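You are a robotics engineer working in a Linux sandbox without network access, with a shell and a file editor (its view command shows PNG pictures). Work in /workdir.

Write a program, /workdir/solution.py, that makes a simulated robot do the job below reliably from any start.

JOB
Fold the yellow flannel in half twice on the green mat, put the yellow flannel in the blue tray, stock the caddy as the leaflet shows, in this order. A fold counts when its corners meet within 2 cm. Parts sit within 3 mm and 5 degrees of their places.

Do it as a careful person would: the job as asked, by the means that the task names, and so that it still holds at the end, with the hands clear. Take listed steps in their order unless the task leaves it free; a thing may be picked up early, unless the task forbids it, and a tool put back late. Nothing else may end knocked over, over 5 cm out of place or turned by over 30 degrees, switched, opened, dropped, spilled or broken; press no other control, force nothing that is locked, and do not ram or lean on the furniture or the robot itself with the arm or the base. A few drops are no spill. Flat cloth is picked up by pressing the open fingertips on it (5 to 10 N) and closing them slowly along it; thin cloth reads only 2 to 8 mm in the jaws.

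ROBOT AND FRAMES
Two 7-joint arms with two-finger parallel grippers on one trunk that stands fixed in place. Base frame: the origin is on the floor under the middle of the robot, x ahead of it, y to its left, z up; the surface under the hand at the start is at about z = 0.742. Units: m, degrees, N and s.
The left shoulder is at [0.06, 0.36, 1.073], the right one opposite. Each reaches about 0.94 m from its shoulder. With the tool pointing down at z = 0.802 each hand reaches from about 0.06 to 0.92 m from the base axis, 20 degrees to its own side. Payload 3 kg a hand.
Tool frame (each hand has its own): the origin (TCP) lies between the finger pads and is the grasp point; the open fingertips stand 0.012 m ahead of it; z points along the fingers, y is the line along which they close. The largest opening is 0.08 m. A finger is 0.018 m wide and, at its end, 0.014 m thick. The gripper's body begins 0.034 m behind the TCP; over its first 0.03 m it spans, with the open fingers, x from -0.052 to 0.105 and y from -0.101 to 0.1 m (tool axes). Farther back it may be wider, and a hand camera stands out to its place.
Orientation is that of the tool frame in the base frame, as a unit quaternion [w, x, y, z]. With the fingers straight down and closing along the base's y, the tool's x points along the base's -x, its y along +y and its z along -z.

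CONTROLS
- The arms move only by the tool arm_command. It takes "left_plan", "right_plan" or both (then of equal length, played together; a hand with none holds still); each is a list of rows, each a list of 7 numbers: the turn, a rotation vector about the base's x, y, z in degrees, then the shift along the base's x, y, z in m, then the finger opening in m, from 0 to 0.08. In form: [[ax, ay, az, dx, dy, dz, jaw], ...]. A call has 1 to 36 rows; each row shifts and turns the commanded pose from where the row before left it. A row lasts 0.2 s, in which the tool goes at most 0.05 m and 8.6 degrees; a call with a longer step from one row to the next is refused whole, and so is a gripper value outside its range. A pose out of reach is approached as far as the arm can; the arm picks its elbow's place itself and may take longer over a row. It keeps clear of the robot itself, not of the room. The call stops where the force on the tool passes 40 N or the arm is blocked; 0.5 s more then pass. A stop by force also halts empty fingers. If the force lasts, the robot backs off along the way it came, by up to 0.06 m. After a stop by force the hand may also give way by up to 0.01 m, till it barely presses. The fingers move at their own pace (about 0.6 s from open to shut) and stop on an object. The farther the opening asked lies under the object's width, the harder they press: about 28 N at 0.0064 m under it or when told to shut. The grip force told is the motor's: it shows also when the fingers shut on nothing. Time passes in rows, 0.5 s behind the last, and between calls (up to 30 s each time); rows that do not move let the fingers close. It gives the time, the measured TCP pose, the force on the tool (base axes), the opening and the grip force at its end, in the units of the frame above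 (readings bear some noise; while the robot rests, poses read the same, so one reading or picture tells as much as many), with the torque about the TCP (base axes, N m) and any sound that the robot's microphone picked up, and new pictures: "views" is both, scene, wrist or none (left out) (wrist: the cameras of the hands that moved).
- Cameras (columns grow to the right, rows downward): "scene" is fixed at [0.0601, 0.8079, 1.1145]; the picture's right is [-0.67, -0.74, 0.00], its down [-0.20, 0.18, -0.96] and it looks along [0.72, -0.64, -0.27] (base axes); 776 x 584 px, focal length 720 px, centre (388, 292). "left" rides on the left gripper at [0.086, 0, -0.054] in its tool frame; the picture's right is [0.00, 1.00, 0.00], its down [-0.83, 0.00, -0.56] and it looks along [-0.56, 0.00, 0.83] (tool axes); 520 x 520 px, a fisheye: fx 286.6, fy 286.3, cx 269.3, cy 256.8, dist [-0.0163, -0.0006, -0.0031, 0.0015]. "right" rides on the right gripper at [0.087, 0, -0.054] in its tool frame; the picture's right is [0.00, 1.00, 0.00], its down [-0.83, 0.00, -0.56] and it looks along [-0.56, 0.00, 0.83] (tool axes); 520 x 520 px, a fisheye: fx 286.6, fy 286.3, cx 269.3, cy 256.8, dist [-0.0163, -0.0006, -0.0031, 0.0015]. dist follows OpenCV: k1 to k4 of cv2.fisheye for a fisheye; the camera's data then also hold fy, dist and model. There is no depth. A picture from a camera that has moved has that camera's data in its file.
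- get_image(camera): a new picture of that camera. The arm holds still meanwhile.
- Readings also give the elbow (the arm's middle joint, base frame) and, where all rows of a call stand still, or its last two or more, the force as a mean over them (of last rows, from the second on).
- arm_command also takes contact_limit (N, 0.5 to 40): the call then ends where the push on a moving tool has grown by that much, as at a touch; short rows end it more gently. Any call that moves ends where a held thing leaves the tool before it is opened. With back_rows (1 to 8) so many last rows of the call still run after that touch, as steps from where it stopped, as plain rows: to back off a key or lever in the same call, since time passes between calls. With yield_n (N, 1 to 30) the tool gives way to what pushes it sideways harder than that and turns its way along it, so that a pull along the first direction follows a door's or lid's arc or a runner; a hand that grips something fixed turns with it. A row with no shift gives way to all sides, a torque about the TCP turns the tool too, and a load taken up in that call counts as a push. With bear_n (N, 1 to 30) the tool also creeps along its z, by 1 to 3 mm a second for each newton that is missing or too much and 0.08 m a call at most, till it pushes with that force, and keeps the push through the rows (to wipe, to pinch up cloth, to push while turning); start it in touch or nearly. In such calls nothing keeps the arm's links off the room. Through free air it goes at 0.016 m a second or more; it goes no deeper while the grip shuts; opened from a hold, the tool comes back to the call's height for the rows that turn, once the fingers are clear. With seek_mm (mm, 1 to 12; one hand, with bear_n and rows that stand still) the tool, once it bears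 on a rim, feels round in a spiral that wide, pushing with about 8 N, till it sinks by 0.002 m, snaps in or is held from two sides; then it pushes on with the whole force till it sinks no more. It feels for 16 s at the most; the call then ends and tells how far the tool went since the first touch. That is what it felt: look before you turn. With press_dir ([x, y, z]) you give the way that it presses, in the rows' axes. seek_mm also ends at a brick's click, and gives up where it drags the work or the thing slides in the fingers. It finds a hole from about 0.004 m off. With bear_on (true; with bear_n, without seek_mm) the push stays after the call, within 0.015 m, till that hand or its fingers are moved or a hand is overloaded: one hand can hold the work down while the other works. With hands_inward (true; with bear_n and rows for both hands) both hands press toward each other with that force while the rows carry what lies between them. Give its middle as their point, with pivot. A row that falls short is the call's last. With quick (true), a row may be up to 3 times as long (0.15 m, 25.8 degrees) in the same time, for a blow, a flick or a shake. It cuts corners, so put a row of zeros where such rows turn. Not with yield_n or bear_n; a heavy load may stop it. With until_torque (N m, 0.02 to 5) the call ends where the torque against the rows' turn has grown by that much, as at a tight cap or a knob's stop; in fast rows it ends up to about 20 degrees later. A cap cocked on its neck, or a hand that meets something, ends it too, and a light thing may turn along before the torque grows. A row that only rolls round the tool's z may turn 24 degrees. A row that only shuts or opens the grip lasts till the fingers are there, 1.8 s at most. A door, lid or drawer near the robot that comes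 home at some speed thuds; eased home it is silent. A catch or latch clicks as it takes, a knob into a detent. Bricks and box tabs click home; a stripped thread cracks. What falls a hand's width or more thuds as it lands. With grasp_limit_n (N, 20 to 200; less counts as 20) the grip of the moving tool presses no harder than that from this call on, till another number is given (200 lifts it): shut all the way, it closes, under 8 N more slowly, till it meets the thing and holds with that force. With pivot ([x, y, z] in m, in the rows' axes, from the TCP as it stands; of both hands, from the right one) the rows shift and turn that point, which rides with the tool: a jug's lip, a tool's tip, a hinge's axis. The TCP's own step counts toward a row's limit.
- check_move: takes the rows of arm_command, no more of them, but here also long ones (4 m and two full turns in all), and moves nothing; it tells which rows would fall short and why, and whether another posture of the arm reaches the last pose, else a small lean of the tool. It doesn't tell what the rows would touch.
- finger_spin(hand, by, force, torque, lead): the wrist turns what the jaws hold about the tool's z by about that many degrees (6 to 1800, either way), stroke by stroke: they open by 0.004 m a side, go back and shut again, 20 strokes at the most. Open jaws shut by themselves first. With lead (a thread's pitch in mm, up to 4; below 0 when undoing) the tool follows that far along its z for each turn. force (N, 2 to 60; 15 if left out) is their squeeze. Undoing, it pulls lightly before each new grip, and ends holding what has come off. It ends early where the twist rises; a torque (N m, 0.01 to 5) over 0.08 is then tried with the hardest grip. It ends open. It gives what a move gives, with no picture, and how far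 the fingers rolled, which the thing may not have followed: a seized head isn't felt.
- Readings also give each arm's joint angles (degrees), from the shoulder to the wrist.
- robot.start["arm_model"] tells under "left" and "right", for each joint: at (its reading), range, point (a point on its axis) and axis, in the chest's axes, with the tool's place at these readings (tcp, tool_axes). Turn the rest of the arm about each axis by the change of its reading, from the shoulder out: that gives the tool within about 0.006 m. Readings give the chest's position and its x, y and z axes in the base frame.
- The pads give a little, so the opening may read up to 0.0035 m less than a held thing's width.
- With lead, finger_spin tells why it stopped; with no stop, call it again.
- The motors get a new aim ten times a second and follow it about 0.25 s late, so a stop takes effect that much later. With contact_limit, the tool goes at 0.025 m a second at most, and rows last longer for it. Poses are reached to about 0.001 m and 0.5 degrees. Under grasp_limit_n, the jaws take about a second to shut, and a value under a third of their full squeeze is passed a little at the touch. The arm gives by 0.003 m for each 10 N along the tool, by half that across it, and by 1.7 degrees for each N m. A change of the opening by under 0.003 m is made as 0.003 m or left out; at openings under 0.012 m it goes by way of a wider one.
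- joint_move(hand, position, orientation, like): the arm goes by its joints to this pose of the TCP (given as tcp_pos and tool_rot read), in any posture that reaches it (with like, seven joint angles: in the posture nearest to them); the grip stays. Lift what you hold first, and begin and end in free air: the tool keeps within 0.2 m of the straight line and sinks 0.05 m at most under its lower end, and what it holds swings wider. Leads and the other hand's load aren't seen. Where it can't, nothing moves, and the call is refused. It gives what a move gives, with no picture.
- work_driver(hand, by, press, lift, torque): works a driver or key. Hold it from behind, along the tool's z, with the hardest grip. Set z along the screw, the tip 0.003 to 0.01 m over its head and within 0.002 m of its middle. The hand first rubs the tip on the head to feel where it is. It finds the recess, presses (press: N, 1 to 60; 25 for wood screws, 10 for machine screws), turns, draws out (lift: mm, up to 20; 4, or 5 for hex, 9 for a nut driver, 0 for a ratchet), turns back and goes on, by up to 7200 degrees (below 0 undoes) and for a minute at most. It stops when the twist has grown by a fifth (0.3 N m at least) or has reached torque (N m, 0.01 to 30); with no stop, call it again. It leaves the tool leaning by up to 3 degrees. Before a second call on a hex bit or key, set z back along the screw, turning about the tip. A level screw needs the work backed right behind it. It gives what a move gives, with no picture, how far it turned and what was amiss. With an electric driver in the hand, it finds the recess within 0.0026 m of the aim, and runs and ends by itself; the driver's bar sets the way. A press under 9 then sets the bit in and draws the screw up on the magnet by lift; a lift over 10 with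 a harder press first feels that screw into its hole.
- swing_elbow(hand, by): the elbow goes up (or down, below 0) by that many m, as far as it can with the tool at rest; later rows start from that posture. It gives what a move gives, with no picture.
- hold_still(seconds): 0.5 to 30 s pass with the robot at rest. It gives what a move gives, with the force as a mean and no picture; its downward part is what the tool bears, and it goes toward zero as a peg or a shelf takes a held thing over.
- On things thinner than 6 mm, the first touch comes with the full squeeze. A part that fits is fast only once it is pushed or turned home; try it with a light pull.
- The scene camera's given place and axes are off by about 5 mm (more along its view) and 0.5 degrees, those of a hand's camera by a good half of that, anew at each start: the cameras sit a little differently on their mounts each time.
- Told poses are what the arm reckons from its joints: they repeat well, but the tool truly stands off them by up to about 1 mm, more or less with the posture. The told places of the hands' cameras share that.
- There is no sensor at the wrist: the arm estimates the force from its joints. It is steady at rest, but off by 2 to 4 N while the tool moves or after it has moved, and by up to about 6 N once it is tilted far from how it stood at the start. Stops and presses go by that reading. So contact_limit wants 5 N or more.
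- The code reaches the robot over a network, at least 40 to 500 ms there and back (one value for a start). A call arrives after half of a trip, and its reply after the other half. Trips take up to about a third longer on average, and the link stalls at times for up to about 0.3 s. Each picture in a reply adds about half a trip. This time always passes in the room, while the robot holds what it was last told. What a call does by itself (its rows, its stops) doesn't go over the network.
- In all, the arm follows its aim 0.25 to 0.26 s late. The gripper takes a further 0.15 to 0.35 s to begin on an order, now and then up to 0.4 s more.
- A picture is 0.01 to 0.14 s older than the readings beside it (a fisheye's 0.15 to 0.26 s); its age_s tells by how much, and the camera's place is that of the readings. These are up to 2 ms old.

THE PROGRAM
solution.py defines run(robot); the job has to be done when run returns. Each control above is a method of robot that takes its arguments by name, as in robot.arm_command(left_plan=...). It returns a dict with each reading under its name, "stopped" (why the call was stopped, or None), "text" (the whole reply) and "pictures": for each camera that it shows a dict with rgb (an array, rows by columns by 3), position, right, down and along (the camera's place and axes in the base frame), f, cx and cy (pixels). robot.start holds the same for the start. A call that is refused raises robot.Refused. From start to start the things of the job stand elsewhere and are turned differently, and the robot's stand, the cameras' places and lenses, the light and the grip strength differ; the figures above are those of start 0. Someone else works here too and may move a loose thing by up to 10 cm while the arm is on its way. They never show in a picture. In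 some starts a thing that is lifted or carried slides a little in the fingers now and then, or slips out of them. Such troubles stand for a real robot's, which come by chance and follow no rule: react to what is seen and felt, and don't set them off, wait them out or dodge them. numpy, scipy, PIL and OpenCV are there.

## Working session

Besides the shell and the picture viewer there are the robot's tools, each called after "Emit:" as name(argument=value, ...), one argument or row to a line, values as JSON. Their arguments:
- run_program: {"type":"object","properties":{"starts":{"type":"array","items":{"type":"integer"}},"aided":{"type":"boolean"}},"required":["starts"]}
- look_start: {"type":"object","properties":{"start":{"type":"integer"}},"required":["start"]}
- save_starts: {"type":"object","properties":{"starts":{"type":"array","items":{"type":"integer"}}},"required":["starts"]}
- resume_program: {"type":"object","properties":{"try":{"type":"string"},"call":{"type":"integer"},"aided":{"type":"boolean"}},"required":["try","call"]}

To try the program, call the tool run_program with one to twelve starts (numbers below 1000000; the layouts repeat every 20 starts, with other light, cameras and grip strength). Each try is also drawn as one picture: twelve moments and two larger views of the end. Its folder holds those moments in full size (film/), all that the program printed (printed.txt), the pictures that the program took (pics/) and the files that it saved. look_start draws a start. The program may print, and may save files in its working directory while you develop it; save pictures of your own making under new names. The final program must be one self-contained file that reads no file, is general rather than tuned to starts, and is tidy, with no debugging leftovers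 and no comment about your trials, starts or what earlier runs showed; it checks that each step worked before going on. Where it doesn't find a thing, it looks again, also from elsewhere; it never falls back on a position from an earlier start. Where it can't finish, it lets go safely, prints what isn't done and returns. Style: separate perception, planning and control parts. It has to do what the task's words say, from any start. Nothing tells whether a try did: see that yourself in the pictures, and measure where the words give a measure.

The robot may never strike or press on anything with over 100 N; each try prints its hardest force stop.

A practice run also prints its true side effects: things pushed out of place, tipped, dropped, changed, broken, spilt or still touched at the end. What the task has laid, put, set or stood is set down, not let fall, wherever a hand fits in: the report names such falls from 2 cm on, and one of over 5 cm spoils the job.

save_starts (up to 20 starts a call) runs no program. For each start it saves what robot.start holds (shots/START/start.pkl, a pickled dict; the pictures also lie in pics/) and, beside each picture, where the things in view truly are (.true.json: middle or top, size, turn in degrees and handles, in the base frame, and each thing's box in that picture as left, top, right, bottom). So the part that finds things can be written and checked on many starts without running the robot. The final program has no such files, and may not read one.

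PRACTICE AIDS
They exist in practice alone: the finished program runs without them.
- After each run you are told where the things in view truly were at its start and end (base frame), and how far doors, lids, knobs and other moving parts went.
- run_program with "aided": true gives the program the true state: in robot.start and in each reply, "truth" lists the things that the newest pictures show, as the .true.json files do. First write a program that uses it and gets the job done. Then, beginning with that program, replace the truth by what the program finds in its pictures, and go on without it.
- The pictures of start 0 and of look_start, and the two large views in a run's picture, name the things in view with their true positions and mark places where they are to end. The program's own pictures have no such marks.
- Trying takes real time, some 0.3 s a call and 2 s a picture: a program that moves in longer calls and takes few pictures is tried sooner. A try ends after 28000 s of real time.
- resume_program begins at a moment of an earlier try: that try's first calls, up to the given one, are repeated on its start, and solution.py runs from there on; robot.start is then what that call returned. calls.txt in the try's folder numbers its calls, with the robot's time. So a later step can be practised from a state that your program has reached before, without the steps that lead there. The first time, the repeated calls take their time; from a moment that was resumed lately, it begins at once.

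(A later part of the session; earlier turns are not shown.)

Emit:
run_program(
  starts=[141,142,143,144,146,147,148,150,153,157,158,159],
  aided=true,
)

```text
start 141: the program ran to its end; ended at 1258 s after 583 calls; force stops 0; side effects: none; picture: runs/062_start141/film.png
truly, at the start (base frame, m): yellow flannel middle [0.737, -0.068, 0.761], its own corners [[0.763, 0.04, 0.743], [0.795, -0.071, 0.743], [0.637, -0.129, 0.745], [0.743, -0.106, 0.778]], 22% lying open; green mat top [0.758, -0.07, 0.742], turned -90.0 degrees; tray top [0.728, -0.41, 0.744], turned -90.0 degrees; polishing caddy middle [0.856, 0.32, 0.756], turned -123.0 degrees; polish bottle middle [0.58, 0.295, 0.783], turned -93.0 degrees; large felt bob middle [0.609, 0.374, 0.771], turned 51.0 degrees; small felt bob middle [0.713, 0.341, 0.773], turned -143.0 degrees; compound bar middle [0.681, 0.427, 0.767], turned -44.0 degrees; compound bar middle [0.585, 0.437, 0.767], turned -4.0 degrees; compound bar middle [0.612, 0.193, 0.767], turned -172.0 degrees; blue tray middle [0.728, -0.41, 0.755], turned -90.0 degrees
truly, at the end (base frame, m): yellow flannel middle [0.662, -0.045, 0.746], its own corners [[0.582, 0.03, 0.746], [0.593, 0.032, 0.749], [0.6, 0.035, 0.743], [0.583, 0.026, 0.743]], 26% lying open; green mat top [0.758, -0.07, 0.742], turned -90.0 degrees; tray top [0.728, -0.41, 0.744], turned -90.0 degrees; polishing caddy middle [0.855, 0.319, 0.756], turned -123.0 degrees; polish bottle middle [0.911, 0.365, 0.795], turned -86.0 degrees; large felt bob middle [0.873, 0.308, 0.783], turned 38.0 degrees; small felt bob middle [0.835, 0.248, 0.785], turned -146.0 degrees; compound bar middle [0.824, 0.339, 0.779], turned -123.0 degrees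; compound bar middle [0.788, 0.283, 0.779], turned -123.0 degrees; compound bar middle [0.86, 0.395, 0.779], turned -123.0 degrees; blue tray middle [0.728, -0.41, 0.755], turned -90.0 degrees
The flannel lies folded in the tray and the caddy is stocked.

start 142: the program ran to its end; ended at 605 s after 357 calls; force stops 0; side effects: none; picture: runs/062_start142/film.png
truly, at the start (base frame, m): yellow flannel middle [0.753, -0.175, 0.76], its own corners [[0.768, -0.07, 0.743], [0.799, -0.175, 0.743], [0.661, -0.215, 0.743], [0.739, -0.171, 0.786]], 22% lying open; green mat top [0.758, -0.12, 0.742], turned -90.0 degrees; tray top [0.728, -0.46, 0.744], turned -90.0 degrees; polishing caddy middle [0.839, 0.196, 0.756], turned 87.0 degrees; polish bottle middle [0.731, 0.328, 0.783], turned -99.0 degrees; large felt bob middle [0.713, 0.167, 0.771], turned 60.0 degrees; small felt bob middle [0.732, 0.258, 0.773], turned -14.0 degrees; compound bar middle [0.579, 0.157, 0.767], turned 73.0 degrees; compound bar middle [0.674, 0.448, 0.767], turned 170.0 degrees; compound bar middle [0.624, 0.242, 0.767], turned 163.0 degrees; blue tray middle [0.728, -0.46, 0.755], turned -90.0 degrees
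truly, at the end (base frame, m): yellow flannel middle [0.74, -0.463, 0.749], its own corners [[0.688, -0.372, 0.745], [0.686, -0.374, 0.751], [0.682, -0.374, 0.75], [0.682, -0.373, 0.748]], 25% lying open; green mat top [0.758, -0.12, 0.742], turned -90.0 degrees; tray top [0.728, -0.46, 0.744], turned -90.0 degrees; polishing caddy middle [0.822, 0.214, 0.756], turned 86.0 degrees; polish bottle middle [0.796, 0.146, 0.795], turned -142.0 degrees; large felt bob middle [0.801, 0.215, 0.783], turned 66.0 degrees; small felt bob middle [0.805, 0.285, 0.785], turned 32.0 degrees; compound bar middle [0.858, 0.212, 0.779], turned 86.0 degrees; compound bar middle [0.862, 0.278, 0.779], turned 86.0 degrees; compound bar middle [0.853, 0.146, 0.779], turned 86.0 degrees; blue tray middle [0.728, -0.46, 0.755], turned -90.0 degrees
The flannel lies folded in the tray and the caddy is stocked.

start 143: the program ran to its end; ended at 856 s after 482 calls; force stops 0; side effects: none; picture: runs/062_start143/film.png
truly, at the start (base frame, m): yellow flannel middle [0.774, -0.187, 0.764], its own corners [[0.724, -0.105, 0.743], [0.807, -0.16, 0.743], [0.736, -0.298, 0.748], [0.801, -0.217, 0.789]], 19% lying open; green mat top [0.758, -0.22, 0.742], turned -90.0 degrees; tray top [0.728, -0.56, 0.744], turned -90.0 degrees; polishing caddy middle [0.876, 0.14, 0.756], turned 16.0 degrees; polish bottle middle [0.796, -0.055, 0.785], turned 86.0 degrees; large felt bob middle [0.587, 0.169, 0.771], turned -169.0 degrees; small felt bob middle [0.643, 0.046, 0.773], turned 98.0 degrees; compound bar middle [0.702, 0.322, 0.767], turned 159.0 degrees; compound bar middle [0.59, 0.096, 0.767], turned -178.0 degrees; compound bar middle [0.705, 0.156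, 0.767], turned 56.0 degrees
truly, at the end (base frame, m): yellow flannel middle [0.739, -0.558, 0.751], its own corners [[0.691, -0.457, 0.746], [0.695, -0.463, 0.745], [0.687, -0.472, 0.752], [0.686, -0.466, 0.747]], 25% lying open; green mat top [0.758, -0.22, 0.742], turned -90.0 degrees; tray top [0.728, -0.56, 0.744], turned -90.0 degrees; polishing caddy middle [0.808, 0.158, 0.756], turned 16.0 degrees; polish bottle middle [0.733, 0.16, 0.795], turned -84.0 degrees; large felt bob middle [0.801, 0.179, 0.783], turned -123.0 degrees; small felt bob middle [0.869, 0.198, 0.785], turned 83.0 degrees; compound bar middle [0.817, 0.122, 0.779], turned -164.0 degrees; compound bar middle [0.88, 0.141, 0.779], turned -164.0 degrees; compound bar middle [0.754, 0.106, 0.779], turned -164.0 degrees; blue tray middle [0.728, -0.56, 0.755], turned -90.0 degrees
The flannel lies folded in the tray and the caddy is stocked.

start 144: the program ran to its end; ended at 1082 s after 612 calls; force stops 0; side effects: none; picture: runs/062_start144/film.png
truly, at the start (base frame, m): yellow flannel middle [0.732, -0.138, 0.761], its own corners [[0.688, -0.034, 0.743], [0.77, -0.1, 0.743], [0.679, -0.243, 0.743], [0.811, -0.172, 0.743]], 21% lying open; green mat top [0.758, -0.07, 0.742], turned -90.0 degrees; tray top [0.728, -0.41, 0.744], turned -90.0 degrees; polishing caddy middle [0.858, 0.25, 0.756], turned 39.0 degrees; polish bottle middle [0.585, 0.263, 0.783], turned 79.0 degrees; large felt bob middle [0.681, 0.234, 0.771], turned 175.0 degrees; small felt bob middle [0.818, 0.395, 0.773], turned 4.0 degrees; compound bar middle [0.696, 0.299, 0.767], turned 84.0 degrees; compound bar middle [0.666, 0.35, 0.767], turned -177.0 degrees; compound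 bar middle [0.57, 0.191, 0.767], turned 31.0 degrees; blue tray middle [0.728, -0.41, 0.755], turned -90.0 degrees
truly, at the end (base frame, m): yellow flannel middle [0.696, -0.124, 0.754], its own corners [[0.58, -0.163, 0.748], [0.77, -0.011, 0.761], [0.68, -0.281, 0.762], [0.769, -0.133, 0.748]], 36% lying open; green mat top [0.758, -0.07, 0.742], turned -90.0 degrees; tray top [0.728, -0.41, 0.744], turned -90.0 degrees; polishing caddy middle [0.832, 0.253, 0.756], turned 12.0 degrees; polish bottle middle [0.758, 0.259, 0.795], turned 111.0 degrees; large felt bob middle [0.828, 0.274, 0.783], turned 137.0 degrees; small felt bob middle [0.896, 0.289, 0.785], turned -4.0 degrees; compound bar middle [0.84, 0.218, 0.779], turned 12.0 degrees; compound bar middle [0.904, 0.232, 0.779], turned -168.0 degrees; compound bar middle [0.775, 0.204, 0.779], turned 12.0 degrees; blue tray middle [0.728, -0.41, 0.755], turned -90.0 degrees
The flannel lies folded in the tray and the caddy is stocked.

start 146: the program ran to its end; ended at 750 s after 386 calls; force stops 0; side effects: none; picture: runs/062_start146/film.png
truly, at the start (base frame, m): yellow flannel middle [0.763, 0.037, 0.759], its own corners [[0.737, 0.154, 0.743], [0.808, 0.076, 0.743], [0.722, -0.068, 0.743], [0.803, 0.034, 0.751]], 21% lying open; green mat top [0.758, 0.08, 0.742], turned -90.0 degrees; tray top [0.728, -0.26, 0.744], turned -90.0 degrees; polishing caddy middle [0.864, 0.468, 0.756], turned -61.0 degrees; polish bottle middle [0.674, 0.347, 0.783], turned -98.0 degrees; large felt bob middle [0.665, 0.49, 0.771], turned 175.0 degrees; small felt bob middle [0.654, 0.575, 0.773], turned -39.0 degrees; compound bar middle [0.667, 0.41, 0.767], turned 46.0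 degrees; compound bar middle [0.576, 0.382, 0.767], turned -2.0 degrees; compound bar middle [0.594, 0.453, 0.767], turned -92.0 degrees; blue tray middle [0.728, -0.26, 0.755], turned -90.0 degrees
truly, at the end (base frame, m): yellow flannel middle [0.742, -0.247, 0.749], its own corners [[0.7, -0.154, 0.759], [0.69, -0.156, 0.758], [0.695, -0.157, 0.758], [0.702, -0.153, 0.757]], 26% lying open; green mat top [0.758, 0.08, 0.742], turned -90.0 degrees; tray top [0.728, -0.26, 0.744], turned -90.0 degrees; polishing caddy middle [0.863, 0.468, 0.756], turned -61.0 degrees; polish bottle middle [0.847, 0.54, 0.795], turned -78.0 degrees; large felt bob middle [0.882, 0.479, 0.783], turned 174.0 degrees; small felt bob middle [0.916, 0.418, 0.785], turned -39.0 degrees; compound bar middle [0.831, 0.451, 0.779], turned 119.0 degrees; compound bar middle [0.864, 0.392, 0.779], turned -61.0 degrees; compound bar middle [0.799, 0.508, 0.779], turned -61.0 degrees; blue tray middle [0.728, -0.26, 0.755], turned -90.0 degrees
The flannel lies folded in the tray and the caddy is stocked.

start 147: the program ran to its end; ended at 1241 s after 616 calls; force stops 0; side effects: none; picture: runs/062_start147/film.png
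truly, at the start (base frame, m): yellow flannel middle [0.751, -0.152, 0.761], its own corners [[0.78, -0.047, 0.743], [0.808, -0.159, 0.743], [0.64, -0.212, 0.744], [0.755, -0.175, 0.782]], 24% lying open; tray top [0.778, -0.46, 0.744], turned -90.0 degrees; polishing caddy middle [0.823, 0.228, 0.756], turned -77.0 degrees; polish bottle middle [0.628, 0.389, 0.783], turned -106.0 degrees; large felt bob middle [0.646, 0.148, 0.771], turned 20.0 degrees; small felt bob middle [0.944, 0.241, 0.773], turned 164.0 degrees; compound bar middle [0.711, 0.234, 0.767], turned -72.0 degrees; compound bar middle [0.801, 0.442, 0.767], turned -80.0 degrees; compound bar middle [0.625, 0.231, 0.767], turned 88.0 degrees; blue tray middle [0.778, -0.46, 0.755], turned -90.0 degrees
truly, at the end (base frame, m): yellow flannel middle [0.841, -0.122, 0.754], its own corners [[0.862, -0.27, 0.757], [0.805, 0.015, 0.746], [0.87, 0.027, 0.766], [0.839, -0.222, 0.748]], 21% lying open; green mat top [0.808, -0.12, 0.742], turned -90.0 degrees; tray top [0.778, -0.46, 0.744], turned -90.0 degrees; polishing caddy middle [0.823, 0.228, 0.756], turned -77.0 degrees; polish bottle middle [0.829, 0.302, 0.795], turned -133.0 degrees; large felt bob middle [0.844, 0.233, 0.783], turned 13.0 degrees; small felt bob middle [0.86, 0.165, 0.785], turned 56.0 degrees; compound bar middle [0.788, 0.22, 0.779], turned -78.0 degrees; compound bar middle [0.802, 0.156, 0.779], turned -78.0 degrees; compound bar middle [0.774, 0.284, 0.779], turned 102.0 degrees; blue tray middle [0.778, -0.46, 0.755], turned -90.0 degrees
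The flannel lies folded in the tray and the caddy is stocked.

start 148: the program ran to its end; ended at 588 s after 294 calls; force stops 1, the hardest at 40 N; side effects: none; picture: runs/062_start148/film.png
truly, at the start (base frame, m): yellow flannel middle [0.698, -0.111, 0.764], its own corners [[0.664, 0.002, 0.743], [0.737, -0.081, 0.743], [0.678, -0.24, 0.743], [0.741, -0.108, 0.76]], 19% lying open; green mat top [0.758, -0.07, 0.742], turned -90.0 degrees; tray top [0.728, -0.41, 0.744], turned -90.0 degrees; polishing caddy middle [0.823, 0.24, 0.757], turned -69.0 degrees; polish bottle middle [0.662, 0.379, 0.783], turned 35.0 degrees; large felt bob middle [0.571, 0.222, 0.771], turned -71.0 degrees; small felt bob middle [0.582, 0.371, 0.773], turned -115.0 degrees; compound bar middle [0.899, 0.422, 0.767], turned -39.0 degrees; compound bar middle [0.688, 0.268, 0.767], turned -12.0 degrees; compound bar middle [0.66, 0.199, 0.767], turned -171.0 degrees; blue tray middle [0.728, -0.41, 0.755], turned -90.0 degrees
truly, at the end (base frame, m): yellow flannel middle [0.742, -0.403, 0.749], its own corners [[0.689, -0.31, 0.745], [0.688, -0.317, 0.751], [0.689, -0.31, 0.751], [0.688, -0.311, 0.749]], 25% lying open; green mat top [0.758, -0.07, 0.742], turned -90.0 degrees; tray top [0.728, -0.41, 0.744], turned -90.0 degrees; polishing caddy middle [0.823, 0.24, 0.757], turned -69.0 degrees; polish bottle middle [0.818, 0.314, 0.795], turned 10.0 degrees; large felt bob middle [0.843, 0.248, 0.784], turned -70.0 degrees; small felt bob middle [0.868, 0.183, 0.787], turned -124.0 degrees; compound bar middle [0.79, 0.228, 0.781], turned -70.0 degrees; compound bar middle [0.813, 0.167, 0.781], turned -70.0 degrees; compound bar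 middle [0.767, 0.289, 0.78], turned -69.0 degrees; blue tray middle [0.728, -0.41, 0.755], turned -90.0 degrees
The flannel lies folded in the tray and the caddy is stocked.

start 150: the program ran to its end; ended at 1731 s after 878 calls; force stops 11, the hardest at 45 N; side effects: none; picture: runs/062_start150/film.png
truly, at the start (base frame, m): yellow flannel middle [0.809, -0.165, 0.759], its own corners [[0.791, -0.049, 0.743], [0.863, -0.125, 0.743], [0.768, -0.283, 0.743], [0.779, -0.192, 0.782]], 26% lying open; green mat top [0.758, -0.12, 0.742], turned -90.0 degrees; tray top [0.728, -0.46, 0.744], turned -90.0 degrees; polishing caddy middle [0.81, 0.317, 0.756], turned 110.0 degrees; polish bottle middle [0.765, 0.164, 0.783], turned -71.0 degrees; large felt bob middle [0.643, 0.415, 0.771], turned 8.0 degrees; small felt bob middle [0.667, 0.209, 0.773], turned 162.0 degrees; compound bar middle [0.565, 0.288, 0.767], turned -24.0 degrees; compound bar middle [0.668, 0.324, 0.767], turned -33.0 degrees; compound bar middle [0.696, 0.155, 0.767], turned -161.0 degrees; blue tray middle [0.728, -0.46, 0.755], turned -90.0 degrees
truly, at the end (base frame, m): yellow flannel middle [0.632, -0.17, 0.779], its own corners [[0.671, -0.14, 0.743], [0.603, -0.092, 0.743], [0.598, -0.102, 0.743], [0.639, -0.234, 0.743]], 18% lying open; green mat top [0.758, -0.12, 0.742], turned -90.0 degrees; tray top [0.747, -0.48, 0.744], turned -92.0 degrees; polishing caddy middle [0.811, 0.317, 0.756], turned 109.0 degrees; polish bottle middle [0.813, 0.244, 0.795], turned -102.0 degrees; large felt bob middle [0.791, 0.31, 0.783], turned -23.0 degrees; small felt bob middle [0.767, 0.376, 0.785], turned -169.0 degrees; compound bar middle [0.846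, 0.329, 0.779], turned -71.0 degrees; compound bar middle [0.824, 0.391, 0.779], turned -71.0 degrees; compound bar middle [0.866, 0.266, 0.779], turned -70.0 degrees; blue tray middle [0.747, -0.48, 0.755], turned -92.0 degrees
The flannel lies folded in the tray and the caddy is stocked.

start 153: the program ran to its end; ended at 522 s after 309 calls; force stops 0; side effects: none; picture: runs/062_start153/film.png
truly, at the start (base frame, m): yellow flannel middle [0.696, -0.038, 0.762], its own corners [[0.687, 0.071, 0.743], [0.742, -0.028, 0.743], [0.613, -0.115, 0.744], [0.718, -0.063, 0.794]], 23% lying open; green mat top [0.758, 0.03, 0.742], turned -90.0 degrees; tray top [0.728, -0.31, 0.744], turned -90.0 degrees; polishing caddy middle [0.877, 0.317, 0.757], turned -168.0 degrees; polish bottle middle [0.681, 0.305, 0.783], turned -131.0 degrees; large felt bob middle [0.789, 0.476, 0.771], turned -128.0 degrees; small felt bob middle [0.631, 0.586, 0.773], turned -92.0 degrees; compound bar middle [0.632, 0.464, 0.767], turned -54.0 degrees; compound bar middle [0.693, 0.465, 0.767], turned -148.0 degrees; compound bar middle [0.616, 0.319, 0.767], turned 119.0 degrees; blue tray middle [0.728, -0.31, 0.755], turned -90.0 degrees
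truly, at the end (base frame, m): yellow flannel middle [0.738, -0.305, 0.75], its own corners [[0.686, -0.214, 0.745], [0.686, -0.218, 0.752], [0.685, -0.207, 0.748], [0.683, -0.214, 0.747]], 26% lying open; green mat top [0.758, 0.03, 0.742], turned -90.0 degrees; tray top [0.728, -0.31, 0.744], turned -90.0 degrees; polishing caddy middle [0.831, 0.319, 0.757], turned -142.0 degrees; polish bottle middle [0.899, 0.345, 0.796], turned -113.0 degrees; large felt bob middle [0.845, 0.301, 0.784], turned -140.0 degrees; small felt bob middle [0.79, 0.26, 0.787], turned -124.0 degrees; compound bar middle [0.809, 0.349, 0.78], turned -142.0 degrees; compound bar middle [0.756, 0.307, 0.781], turned -142.0 degrees; compound bar middle [0.861, 0.389, 0.78], turned 38.0 degrees; blue tray middle [0.728, -0.31, 0.755], turned -90.0 degrees
The flannel lies folded in the tray and the caddy is stocked.

start 157: the program ran to its end; ended at 748 s after 432 calls; force stops 0; side effects: none; picture: runs/062_start157/film.png
truly, at the start (base frame, m): yellow flannel middle [0.725, -0.003, 0.762], its own corners [[0.748, 0.111, 0.743], [0.765, -0.02, 0.744], [0.655, -0.112, 0.743], [0.722, -0.035, 0.79]], 22% lying open; green mat top [0.808, -0.02, 0.742], turned -90.0 degrees; tray top [0.778, -0.36, 0.744], turned -90.0 degrees; polishing caddy middle [0.848, 0.315, 0.756], turned -90.0 degrees; polish bottle middle [0.695, 0.213, 0.783], turned -130.0 degrees; large felt bob middle [0.627, 0.394, 0.771], turned 10.0 degrees; small felt bob middle [0.633, 0.268, 0.773], turned -6.0 degrees; compound bar middle [0.737, 0.423, 0.767], turned 62.0 degrees; compound bar middle [0.649, 0.538, 0.767], turned -84.0 degrees; compound bar middle [0.956, 0.318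, 0.767], turned -178.0 degrees; blue tray middle [0.778, -0.36, 0.755], turned -90.0 degrees
truly, at the end (base frame, m): yellow flannel middle [0.787, -0.356, 0.752], its own corners [[0.738, -0.255, 0.746], [0.743, -0.267, 0.745], [0.738, -0.27, 0.751], [0.733, -0.265, 0.749]], 26% lying open; green mat top [0.808, -0.02, 0.742], turned -90.0 degrees; tray top [0.778, -0.36, 0.744], turned -90.0 degrees; polishing caddy middle [0.848, 0.315, 0.756], turned -90.0 degrees; polish bottle middle [0.869, 0.384, 0.795], turned -120.0 degrees; large felt bob middle [0.869, 0.315, 0.783], turned -30.0 degrees; small felt bob middle [0.87, 0.245, 0.785], turned -5.0 degrees; compound bar middle [0.811, 0.314, 0.779], turned 90.0 degrees; compound bar middle [0.811, 0.249, 0.779], turned 90.0 degrees; compound bar middle [0.811, 0.38, 0.779], turned 90.0 degrees; blue tray middle [0.778, -0.36, 0.755], turned -90.0 degrees
The flannel lies folded in the tray and the caddy is stocked.

start 158: the program ran to its end; ended at 1177 s after 612 calls; force stops 2, the hardest at 40 N; side effects: none; picture: runs/062_start158/film.png
truly, at the start (base frame, m): yellow flannel middle [0.767, -0.02, 0.76], its own corners [[0.726, 0.087, 0.743], [0.807, 0.013, 0.743], [0.715, -0.131, 0.745], [0.785, -0.064, 0.77]], 23% lying open; green mat top [0.758, 0.03, 0.742], turned -90.0 degrees; tray top [0.728, -0.31, 0.744], turned -90.0 degrees; polishing caddy middle [0.846, 0.4, 0.756], turned -158.0 degrees; polish bottle middle [0.618, 0.457, 0.783], turned 155.0 degrees; large felt bob middle [0.671, 0.578, 0.771], turned 160.0 degrees; small felt bob middle [0.789, 0.572, 0.773], turned -174.0 degrees; compound bar middle [0.79, 0.256, 0.769], turned -63.0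 degrees; compound bar middle [0.599, 0.285, 0.767], turned 57.0 degrees; compound bar middle [0.676, 0.342, 0.767], turned -95.0 degrees; blue tray middle [0.728, -0.31, 0.755], turned -90.0 degrees
truly, at the end (base frame, m): yellow flannel middle [0.783, -0.015, 0.763], its own corners [[0.749, -0.027, 0.762], [0.796, -0.032, 0.784], [0.772, -0.054, 0.753], [0.762, -0.159, 0.744]], 22% lying open; green mat top [0.758, 0.03, 0.742], turned -90.0 degrees; tray top [0.728, -0.31, 0.744], turned -90.0 degrees; polishing caddy middle [0.793, 0.391, 0.756], turned -158.0 degrees; polish bottle middle [0.865, 0.397, 0.795], turned 147.0 degrees; large felt bob middle [0.801, 0.372, 0.783], turned 140.0 degrees; small felt bob middle [0.736, 0.345, 0.785], turned 168.0 degrees; compound bar middle [0.779, 0.425, 0.779], turned 22.0 degrees; compound bar middle [0.718, 0.401, 0.779], turned 22.0 degrees; compound bar middle [0.841, 0.45, 0.779], turned -158.0 degrees; blue tray middle [0.728, -0.31, 0.755], turned -90.0 degrees
The flannel lies folded in the tray and the caddy is stocked.

start 159: the program ran to its end; ended at 842 s after 477 calls; force stops 0; side effects: none; picture: runs/062_start159/film.png
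truly, at the start (base frame, m): yellow flannel middle [0.696, -0.054, 0.76], its own corners [[0.681, 0.059, 0.743], [0.749, -0.022, 0.743], [0.645, -0.166, 0.743], [0.757, -0.097, 0.743]], 23% lying open; green mat top [0.758, -0.02, 0.742], turned -90.0 degrees; tray top [0.728, -0.36, 0.744], turned -90.0 degrees; polishing caddy middle [0.844, 0.327, 0.756], turned 152.0 degrees; polish bottle middle [0.639, 0.407, 0.783], turned 95.0 degrees; large felt bob middle [0.644, 0.481, 0.771], turned -89.0 degrees; small felt bob middle [0.582, 0.281, 0.773], turned 49.0 degrees; compound bar middle [0.712, 0.517, 0.767], turned -15.0 degrees; compound bar middle [0.768, 0.477, 0.767], turned -71.0 degrees; compound bar middle [0.676, 0.274, 0.767], turned 86.0 degrees; blue tray middle [0.728, -0.36, 0.755], turned -90.0 degrees
truly, at the end (base frame, m): yellow flannel middle [0.739, -0.354, 0.748], its own corners [[0.689, -0.26, 0.745], [0.685, -0.265, 0.75], [0.683, -0.263, 0.747], [0.684, -0.264, 0.746]], 25% lying open; green mat top [0.758, -0.02, 0.742], turned -90.0 degrees; tray top [0.728, -0.36, 0.744], turned -90.0 degrees; polishing caddy middle [0.798, 0.329, 0.756], turned 124.0 degrees; polish bottle middle [0.819, 0.259, 0.795], turned 90.0 degrees; large felt bob middle [0.78, 0.317, 0.783], turned -145.0 degrees; small felt bob middle [0.742, 0.374, 0.785], turned 74.0 degrees; compound bar middle [0.828, 0.35, 0.779], turned -56.0 degrees; compound bar middle [0.791, 0.405, 0.779], turned -56.0 degrees; compound bar middle [0.865, 0.294, 0.779], turned 124.0 degrees; blue tray middle [0.728, -0.36, 0.755], turned -90.0 degrees
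The flannel lies folded in the tray and the caddy is stocked.
```

```bash
cd /workdir; ls; ls runs | tail -15; wc -l src/*.py
```

```text
__pycache__
build.py
cam.py
dev.py
ds.py
harness.py
kin.py
lg.sh
mock.py
mont.py
pics
runs
sc.py
shots
show.py
sm.py
solution.py
src
src_048
src_056
src_059
src_061
st.py
start0
t_cal.py
t_cal2.py
t_cal3.py
t_e.py
t_first.py
t_gap.py
t_h.py
t_h2.py
t_held.py
t_lean.py
t_lean2.py
t_mock.py
t_p.py
t_plan.py
t_plan2.py
t_plan3.py
t_q.py
t_s.py
t_sl.py
t_top.py
t_v.py
t_z.py
tm.py
tops.py
two.sh
v
view.py
zoom.py
zv.py
061_start136
061_start138
061_start139
062_start141
062_start142
062_start143
062_start144
062_start146
062_start147
062_start148
062_start150
062_start153
062_start157
062_start158
062_start159
   132 src/a_base.py
   421 src/b_see.py
   492 src/c_parts.py
   111 src/d_cloth.py
   191 src/e_caddy.py
   140 src/f_arms.py
   354 src/g_fold.py
   271 src/h_stock.py
    43 src/z_run.py
  2155 total
```

```bash
cd /workdir; cat src/g_fold.py
```

```text
# ======================================================================================
# Control: the flannel
# ======================================================================================

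class Folder:
    """Opens the flannel out, folds it and lays it in the tray.

    Cloth that is let down on the mat tucks its corners under. So whatever is laid first hangs
    before the bench and is then drawn over the bench's edge. Places are given as ahead of
    the mat's near edge, aside of the lane along which the flannel is laid, and height.
    """

    PASSES, ROUNDS = 16, 6      # how often it tries to lay the flannel open, and to fold it
    HANG = -0.065               # ahead of the mat, where hanging halves are clear of the bench

    def __init__(self, arms, mat):
        self.arms, self.mat = arms, mat
        self.near = mat.middle[0] - mat.size[0] / 2
        shoulder_x, shoulder_y, _ = SHOULDER["left"]
        self.lane = max(mat.middle[1] - 0.035, shoulder_y - 0.135 - np.sqrt(0.85 ** 2 - (self.near + 0.235 - shoulder_x) ** 2))
        self.far = min(0.265, shoulder_x - self.near + np.sqrt(0.85 ** 2 - (shoulder_y - 0.135 - self.lane) ** 2))
        self.misses = 0

    def spot(self, ahead, aside, height):
        return np.array([self.near + ahead, self.lane + aside, MAT_Z + height])

    def hover(self, hand, ahead, aside, height, yaw=0.0):
        return reaching(hand, self.spot(ahead, aside, height), yaw)

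    def see(self, hand):
        return Flannel(self.arms.look(hand), self.mat.middle)

    def withdraw(self, hand):
        """The path that takes a hand up from the bench and out to its side."""
        pose = self.arms.pose(hand)
        return [pose.raised(max(MAT_Z + 0.14 - pose.pos[2], 0)), self.hover(hand, -0.03, 0.36 if hand == "left" else -0.36, 0.26)]

    def survey(self, ahead=0.11, aside=0.0, height=0.26):
        """Take both empty hands away and look at the flannel from above, or from farther round if it does not show."""
        arms = self.arms
        arms.jaw.update(dict.fromkeys(HANDS, JAW_MAX))
        arms.move(left=self.withdraw("left"), right=[self.withdraw("right")[0], self.hover("right", ahead, aside, height)])
        for other in (-0.25, 0.1):
            try:
                return self.see("right")
            except Trouble:
                arms.move(right=self.hover("right", 0.08, other, 0.34))
        return self.see("right")

    # ---- pinching

    def holds(self, hand):
        return self.arms.jaw[hand] == 0 and self.arms.width(hand) > CLOTH_WIDTH

    @property
    def jaw(self):
        """The opening for pinches that need not be exact; it changes after each miss."""
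        return PINCH_JAW + 0.006 * (self.misses % 3)

    def touch_down(self, poses, jaw, force, thick=0.003):
        """Set the open fingertips on the cloth."""
        self.arms.jaw.update(dict.fromkeys(poses, jaw))
        self.arms.move(**{hand: [pose.raised(0.07), pose.raised(thick + 0.01), pose.raised(thick)] for hand, pose in poses.items()})
        self.arms.press(poses, force, 6)

    def level(self, poses, jaw):
        """Roll the pressing hands until both fingertips bear a share of the load."""
        for _ in range(3):
            turns = {}
            for hand, pose in poses.items():
                axis = at(heading(pose.yaw), 0)
                share = self.arms.torque(hand) @ axis / (PINCH_FORCE * (jaw / 2 + 0.007))
                turns[hand] = 1.2 * np.sign(share) * axis * (abs(share) > 0.7)
            if not any(turn.any() for turn in turns.values()):
                return
            self.arms.play({hand: [[*turn / 2, 0, 0, 0, jaw]] * 2 + [[0] * 6 + [jaw]] * 3 for hand, turn in turns.items()},
                           bear_n=PINCH_FORCE, press_dir=DOWN)

    def closing_rows(self, hand, yaw):
        """Rows that shut the fingers slowly; the hand stirs a little, as a row at rest would wait for them."""
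        gap = max(self.arms.width(hand), 0.0)
        return [[0, 0, 0, *((-1) ** k * 0.0012 * heading(yaw)), 0, width]
                for k, width in enumerate([*np.linspace(gap, min(gap, 0.011), 7)[1:], 0, 0])]

    def pinch(self, poses, jaw=PINCH_JAW, thick=0.003):
        """Press the open fingertips on the cloth, close them slowly and ease off; says whether all hands hold it."""
        arms = self.arms
        self.touch_down(poses, jaw, PINCH_FORCE, thick)
        self.level(poses, jaw)
        for _ in range(3):
            rows = {hand: self.closing_rows(hand, pose.yaw) for hand, pose in poses.items()}
            if not arms.play(rows, bear_n=PINCH_FORCE, press_dir=DOWN):
                break
            arms.jaw.update({hand: max(arms.width(hand), 0.0) for hand in poses})
            arms.press(poses, PINCH_FORCE, 4)
        arms.play({hand: [[0, 0, 0, 0, 0, 0.001, 0]] * 4 + [[0, 0, 0, 0, 0, 0.003, 0]] * 3 for hand in poses})
        held = all(self.holds(hand) for hand in poses)
        self.misses += not held
        note("pinch", held) if not held else None
        return held

    def let_go(self, *hands):
        self.arms.grip(**dict.fromkeys(hands, 0.05))
        self.arms.move(speed=0.15, **{hand: self.arms.pose(hand).raised(0.06) for hand in hands})

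    def take(self, hand, lookout, choose, thick=0.003):
        """Look from lookout and make the first possible one of the pinches that choose(flannel) plans."""
        for _ in range(4):
            self.arms.jaw[hand] = JAW_MAX
            self.arms.move(**{hand: lookout})
            choices = ({hand: [pose.raised(0.07), pose]} for pose in choose(self.see(hand)) if pose is not None)
            if self.pinch({hand: self.arms.first_possible(choices)[hand][-1]}, self.jaw, thick):
                return
            self.let_go(hand)
        raise Trouble(f"the {hand} hand gets no hold of the flannel")

    # ---- carrying

    def span(self):
        return float(np.linalg.norm(self.arms.pose("left").pos - self.arms.pose("right").pos))

    def carry(self, stations, span, yaws=INWARD_YAW, speed=0.15):
        """Move both hands, span apart, through (ahead, aside, height) stations."""
        self.arms.move(speed=speed, **{hand: [self.hover(hand, ahead, aside + way * span / 2, height, yaws[hand])
                                              for ahead, aside, height in stations]
                                       for hand, way in (("left", 1), ("right", -1))})
        if not all(self.holds(hand) for hand in HANDS):
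            raise Trouble("the flannel slipped out of a hand")

    def hang_and_lay(self, span, first=0.0, last=0.0, yaws=INWARD_YAW):
        """Let the flannel hang from both hands and draw it out flat on the mat, from one aside to another."""
        self.carry([(0.05, first, 0.2), (-0.05, first, 0.3)], span, yaws, 0.2)
        self.carry([(-0.05, first, 0.21), (0.1, (first + last) / 2, 0.19),
                    (self.far - 0.015, last, 0.115 + (0.265 - self.far) / 2), (self.far, last, 0.055)], span, yaws)

    def put_down(self):
        """Let go of whatever the hands still hold, low over the mat."""
        arms = self.arms
        holding = [hand for hand in HANDS if self.holds(hand)]
        for hand in HANDS:
            if hand not in holding:
                arms.grip(**{hand: 0.05})
                arms.head_for(**{hand: self.withdraw(hand)})
        if not holding:
            return
        middle = np.mean([arms.pose(hand).pos for hand in holding], axis=0)
        if middle[2] > MAT_Z + 0.075 or middle[0] < self.near:
            shift = (self.spot(0.22, 0.0, 0.0) - middle)[:2]
            arms.head_for(speed=0.15, **{hand: [
                reaching(hand, at(arms.pose(hand).pos[:2] + share * shift, MAT_Z + height), arms.pose(hand).yaw)
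                for share, height in ((0.3, 0.26), (0.7, 0.2), (1, 0.06))] for hand in holding})
        arms.grip(**dict.fromkeys(holding, 0.05))

    # ---- opening out

    def lay_from_heap(self, flannel):
        """Find two neighbouring corners of a heap, as the lowest points of the hanging cloth, and lay it out by them."""
        arms = self.arms
        on_mat = self.mat.outside_by(flannel.middle) < 0
        self.take("right", reaching("right", at(flannel.middle - (0.06, 0), MAT_Z + 0.24)), thick=0.01, choose=lambda seen: [
            nearest_pinch("right", seen, seen.farthest(unit([-0.3, -1])) if on_mat else seen.middle, yaws_about(15), self.jaw),
            nearest_pinch("right", seen, seen.farthest(unit([-1, 0])), yaws_about(0), self.jaw)])
        yaw = bearing("right", self.spot(0.13, 0, 0))
        shift = max(0.0, -0.075 - self.lane)
        arms.move(right=[eased("right", arms.pose("right").raised(0.1 if on_mat else 0.25)),
                         self.hover("right", 0.13, min(0.11 + shift, 0.17), 0.47, yaw)])
        arms.move(speed=0.17, right=[self.hover("right", 0.13, aside + shift, height, yaw)
                                     for aside, height in ((-0.07, 0.29), (-0.25, 0.13), (-0.30, 0.12))])
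        self.take("left", self.hover("left", 0.17, 0.05 + shift, 0.22), thick=0.005, choose=lambda seen: [
            nearest_pinch("left", seen, seen.farthest([0, 1]), yaws_about(-30, 30), self.jaw)])
        span = self.span()
        note("diagonal", span)
        self.hang_and_lay(span, 0.08 - span / 2, 0.14 - span / 2, dict(left=-85.0, right=0.0))
        self.let_go("right")
        self.take("right", self.hover("right", 0.07, -0.07, 0.22), lambda seen: trailing_corner_pinches(seen, self.jaw))
        note("side", self.span())
        self.hang_and_lay(np.clip(self.span() - 0.015, 0.2, 0.26))
        self.let_go(*HANDS)

    def lay_again(self, flannel):
        """Take the two near corners of a roughly open flannel and lay it out anew by them."""
        poses, clean = {}, True
        for hand, way in (("left", 0.8), ("right", -0.8)):
            poses[hand] = edge_pinch(hand, flannel, [-1, way], self.jaw)
            if poses[hand] is None:
                tip, clean = flannel.farthest(unit([-1, way])), False
                poses[hand] = required(nearest_pinch(hand, flannel, tip, yaws_about(INWARD_YAW[hand], 30), self.jaw))
        if poses["left"].pos[1] - poses["right"].pos[1] < 0.14:
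            return self.lay_from_heap(flannel)
        if not self.pinch(poses, self.jaw):
            raise Trouble("a pinch came up empty")
        note("pair", clean, self.span())
        self.hang_and_lay(FLANNEL_SIDE - 2 * SIDE_INSET - 0.01 if clean else min(self.span() + 0.02, 0.25))
        self.let_go(*HANDS)

    def open_out(self):
        """Lay the flannel out until it lies open; returns it with its square."""
        in_a_row = 0
        for _ in range(self.PASSES):
            flannel = self.survey()
            sheet = flannel.spread_sheet()
            note("open", flannel.area / FLANNEL_SIDE ** 2)
            if sheet is not None:
                return flannel, sheet
            half_open = flannel.area > 0.54 * FLANNEL_SIDE ** 2 or flannel.is_folded(1, slack=0.015)
            in_a_row = in_a_row + 1 if half_open and in_a_row < 4 else 0
            try:
                self.lay_again(flannel) if in_a_row else self.lay_from_heap(flannel)
            except Trouble as trouble:
                note("trouble", trouble)
                self.put_down()
        raise Trouble("the flannel does not come open")

    # ---- folding

    def lay_folded(self, span, aside, last_height):
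        """Draw the halves that hang before the bench on to the mat; the opened fingers stroke the crease flat."""
        arms = self.arms
        self.carry([(self.HANG, aside, 0.19)], span)
        arms.wait(1.0)
        self.carry([(self.HANG, aside, 0.115), (0.07, aside, 0.09), (0.155, aside, last_height + 0.008), (0.17, aside, last_height)],
                   span, speed=0.12)
        arms.grip(**dict.fromkeys(HANDS, 0.02))
        arms.head_for(speed=0.1, **{hand: [eased(hand, arms.pose(hand).shifted(step)) for step in ([0.035, 0, 0], [0.04, 0, 0.05])]
                                    for hand in HANDS})

    def fold_first(self, flannel, sheet):
        """Lift the sheet by its middle line, so that both halves hang together, and lay them down."""
        if not self.pinch(crease_pinches(flannel, sheet)):
            raise Trouble("a pinch came up empty")
        span = self.span() - 0.002
        self.carry([(0.14, 0, 0.1), (0.05, 0, 0.19)], span)
        self.lay_folded(span, 0.0, 0.02)
        note("STAGE first")
        flannel = self.survey(0.1, 0, 0.2)
        if not flannel.is_folded(1):
            raise Trouble("the first fold's corners do not meet")
        return flannel

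    def take_open_edge(self, edge, yaw):
        """Pinch both layers at a place on the strip's open edge with the left hand.

        A pinch takes only the layer that the fingertips touch. So the upper one is pushed back a little,
        and the fingers lean so that just their rims bear on the lower one, which lifts the other in.
        """
        arms, inward = self.arms, heading(yaw)
        for start, push in ((0.012, 0.0125), (0.018, 0.006)):
            self.touch_down({"left": required(pinch_pose("left", edge + start * inward, yaw, 2))}, PINCH_JAW, 5)
            arms.play({"left": [[0, 0, 0, *(push / 4 * inward), 0, PINCH_JAW]] * 4}, bear_n=5, press_dir=DOWN)
            arms.move(speed=0.1, left=arms.pose("left").raised(0.04))
            edge = edge - self.see("left").reach(edge, -inward, 0.025) * inward
            if not self.pinch({"left": required(pinch_pose("left", edge + 0.004 * inward, yaw, 1, 24))}):
                break
            arms.move(speed=0.1, left=arms.pose("left").raised(0.005))
            if mat_shows(arms.look("left"), edge + 0.005 * inward):
                return
            self.let_go("left")
        raise Trouble("the left hand gets no hold of the strip's lower layer")

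    def fold_second(self, flannel):
        """Lift the strip by its middle line, turn it side-on and lay its halves down together."""
        arms, strip = self.arms, flannel.box()
        ahead = heading(strip.yaw)
        edge = strip.middle - flannel.reach(strip.middle, -ahead) * ahead
        crease = strip.middle + (flannel.reach(strip.middle, ahead) - 0.009) * ahead
        arms.move(right=Pose(at(crease - [0.06, 0.24], MAT_Z + 0.17), 180), left=Pose(at(edge + [0, 0.2], MAT_Z + 0.17)))
        self.take_open_edge(edge, strip.yaw)
        for inset in (0, 0.003, -0.002):
            if self.pinch({"right": required(pinch_pose("right", crease - inset * ahead, strip.yaw + 180, 2))}, thick=0.004):
                break
            self.let_go("right")
        else:
            raise Trouble("the right hand gets no hold of the strip's crease")
        span, aside = self.span() + 0.002, self.mat.middle[1] + 0.025 - self.lane
        start, goal = (arms.pose("left").pos + arms.pose("right").pos)[:2] / 2, self.spot(-0.04, aside, 0)[:2]
        arms.move(speed=0.14, **arms.first_possible(quarter_turn(start, goal, span, leans) for leans in (
            (25, -6), (28, 0), (22, -12), (30, -10), (18, -16))))
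        self.lay_folded(span, aside, 0.029)
        note("STAGE second")
        flannel = self.survey(0.08, aside, 0.16)
        if not (flannel.is_folded(2) and self.feels_even(flannel)):
            raise Trouble("the second fold's corners do not meet")

    def feels_even(self, flannel):
        """Whether the folded flannel is as thick at its open corner as in its middle; it is not where a corner is tucked under."""
        arms, outward = self.arms, heading(flannel.box().yaw + 135)
        heights = []
        for inset in (0.031, 0.09, 0.014):
            self.touch_down({"right": required(pinch_pose("right", flannel.farthest(outward) - inset * outward, angle_of(-outward), 4))}, 0.0, 4)
            heights.append(arms.pose("right").pos[2])
            note("thick", inset, round(1000 * (heights[-1] - 0.754), 1), arms.force("right")[2])
            arms.move(speed=0.1, right=arms.pose("right").raised(0.02))
        arms.jaw["right"] = JAW_MAX
        return True

    # ---- into the tray

    def squeeze_corner(self, tip, outward):
        """Take the folded flannel's closed corner, where all layers join, between the right hand's fingers."""
        arms = self.arms
        pose = required(pinch_pose("right", tip - 0.017 * outward, angle_of(outward), 0))
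        self.touch_down({"right": pose}, 0.064, 5)
        arms.play({"right": [[0, 0, 0, 0, 0, 0.0005, 0.064]] * 2})
        for _ in range(3):
            if not arms.play({"right": self.closing_rows("right", pose.yaw) + [[0] * 7]}):
                break
        arms.move(speed=0.05, right=arms.pose("right").raised(0.008))

    def see_tray(self):
        for ahead, aside, height in ((-0.02, -0.31, 0.2), (-0.08, -0.3, 0.33), (-0.1, -0.4, 0.33)):
            self.arms.move(right=[self.withdraw("right")[0], reaching("right", at(self.mat.place(ahead, aside), MAT_Z + height))])
            view = self.arms.look("right")
            tray = find_tray(view)
            if tray is not None:
                return tray, Flannel(view, self.mat.middle)
        raise Trouble("the tray is not in view")

    def lay_in_tray(self):
        """Draw the folded flannel into the tray, closed corner first."""
        arms, leading = self.arms, -45.0
        tray, flannel = self.see_tray()
        for _ in range(3):
            arms.move(right=reaching("right", at(flannel.middle - (0.03, 0), MAT_Z + 0.16)))
            flannel = self.see("right")
            square = flannel.box()
            leading += wrap(square.yaw + 45 - leading, 90)
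            tip = flannel.farthest(heading(leading))
            self.squeeze_corner(tip, heading(leading))
            if self.holds("right"):
                arms.head_for(speed=0.1, right=way_into_tray(tray, tip))
                leading = -65.0
            arms.grip(right=0.03)
            arms.jaw["right"] = 0.05
            note("STAGE tray")
            tray, flannel = self.see_tray()
            if not flannel.is_folded(2, slack=0.008):
                break
            if flannel.lies_in(tray):
                return
        raise Trouble("the flannel does not lie folded in the tray")

    def fold_and_stow(self):
        """The flannel's whole job; whatever goes wrong, it starts again from laying the flannel out."""
        for left_over in reversed(range(self.ROUNDS)):
            try:
                self.fold_second(self.fold_first(*self.open_out()))
                return self.lay_in_tray()
            except Trouble as trouble:
                note("redo", trouble)
                self.put_down()
                if not left_over:
                    raise
```

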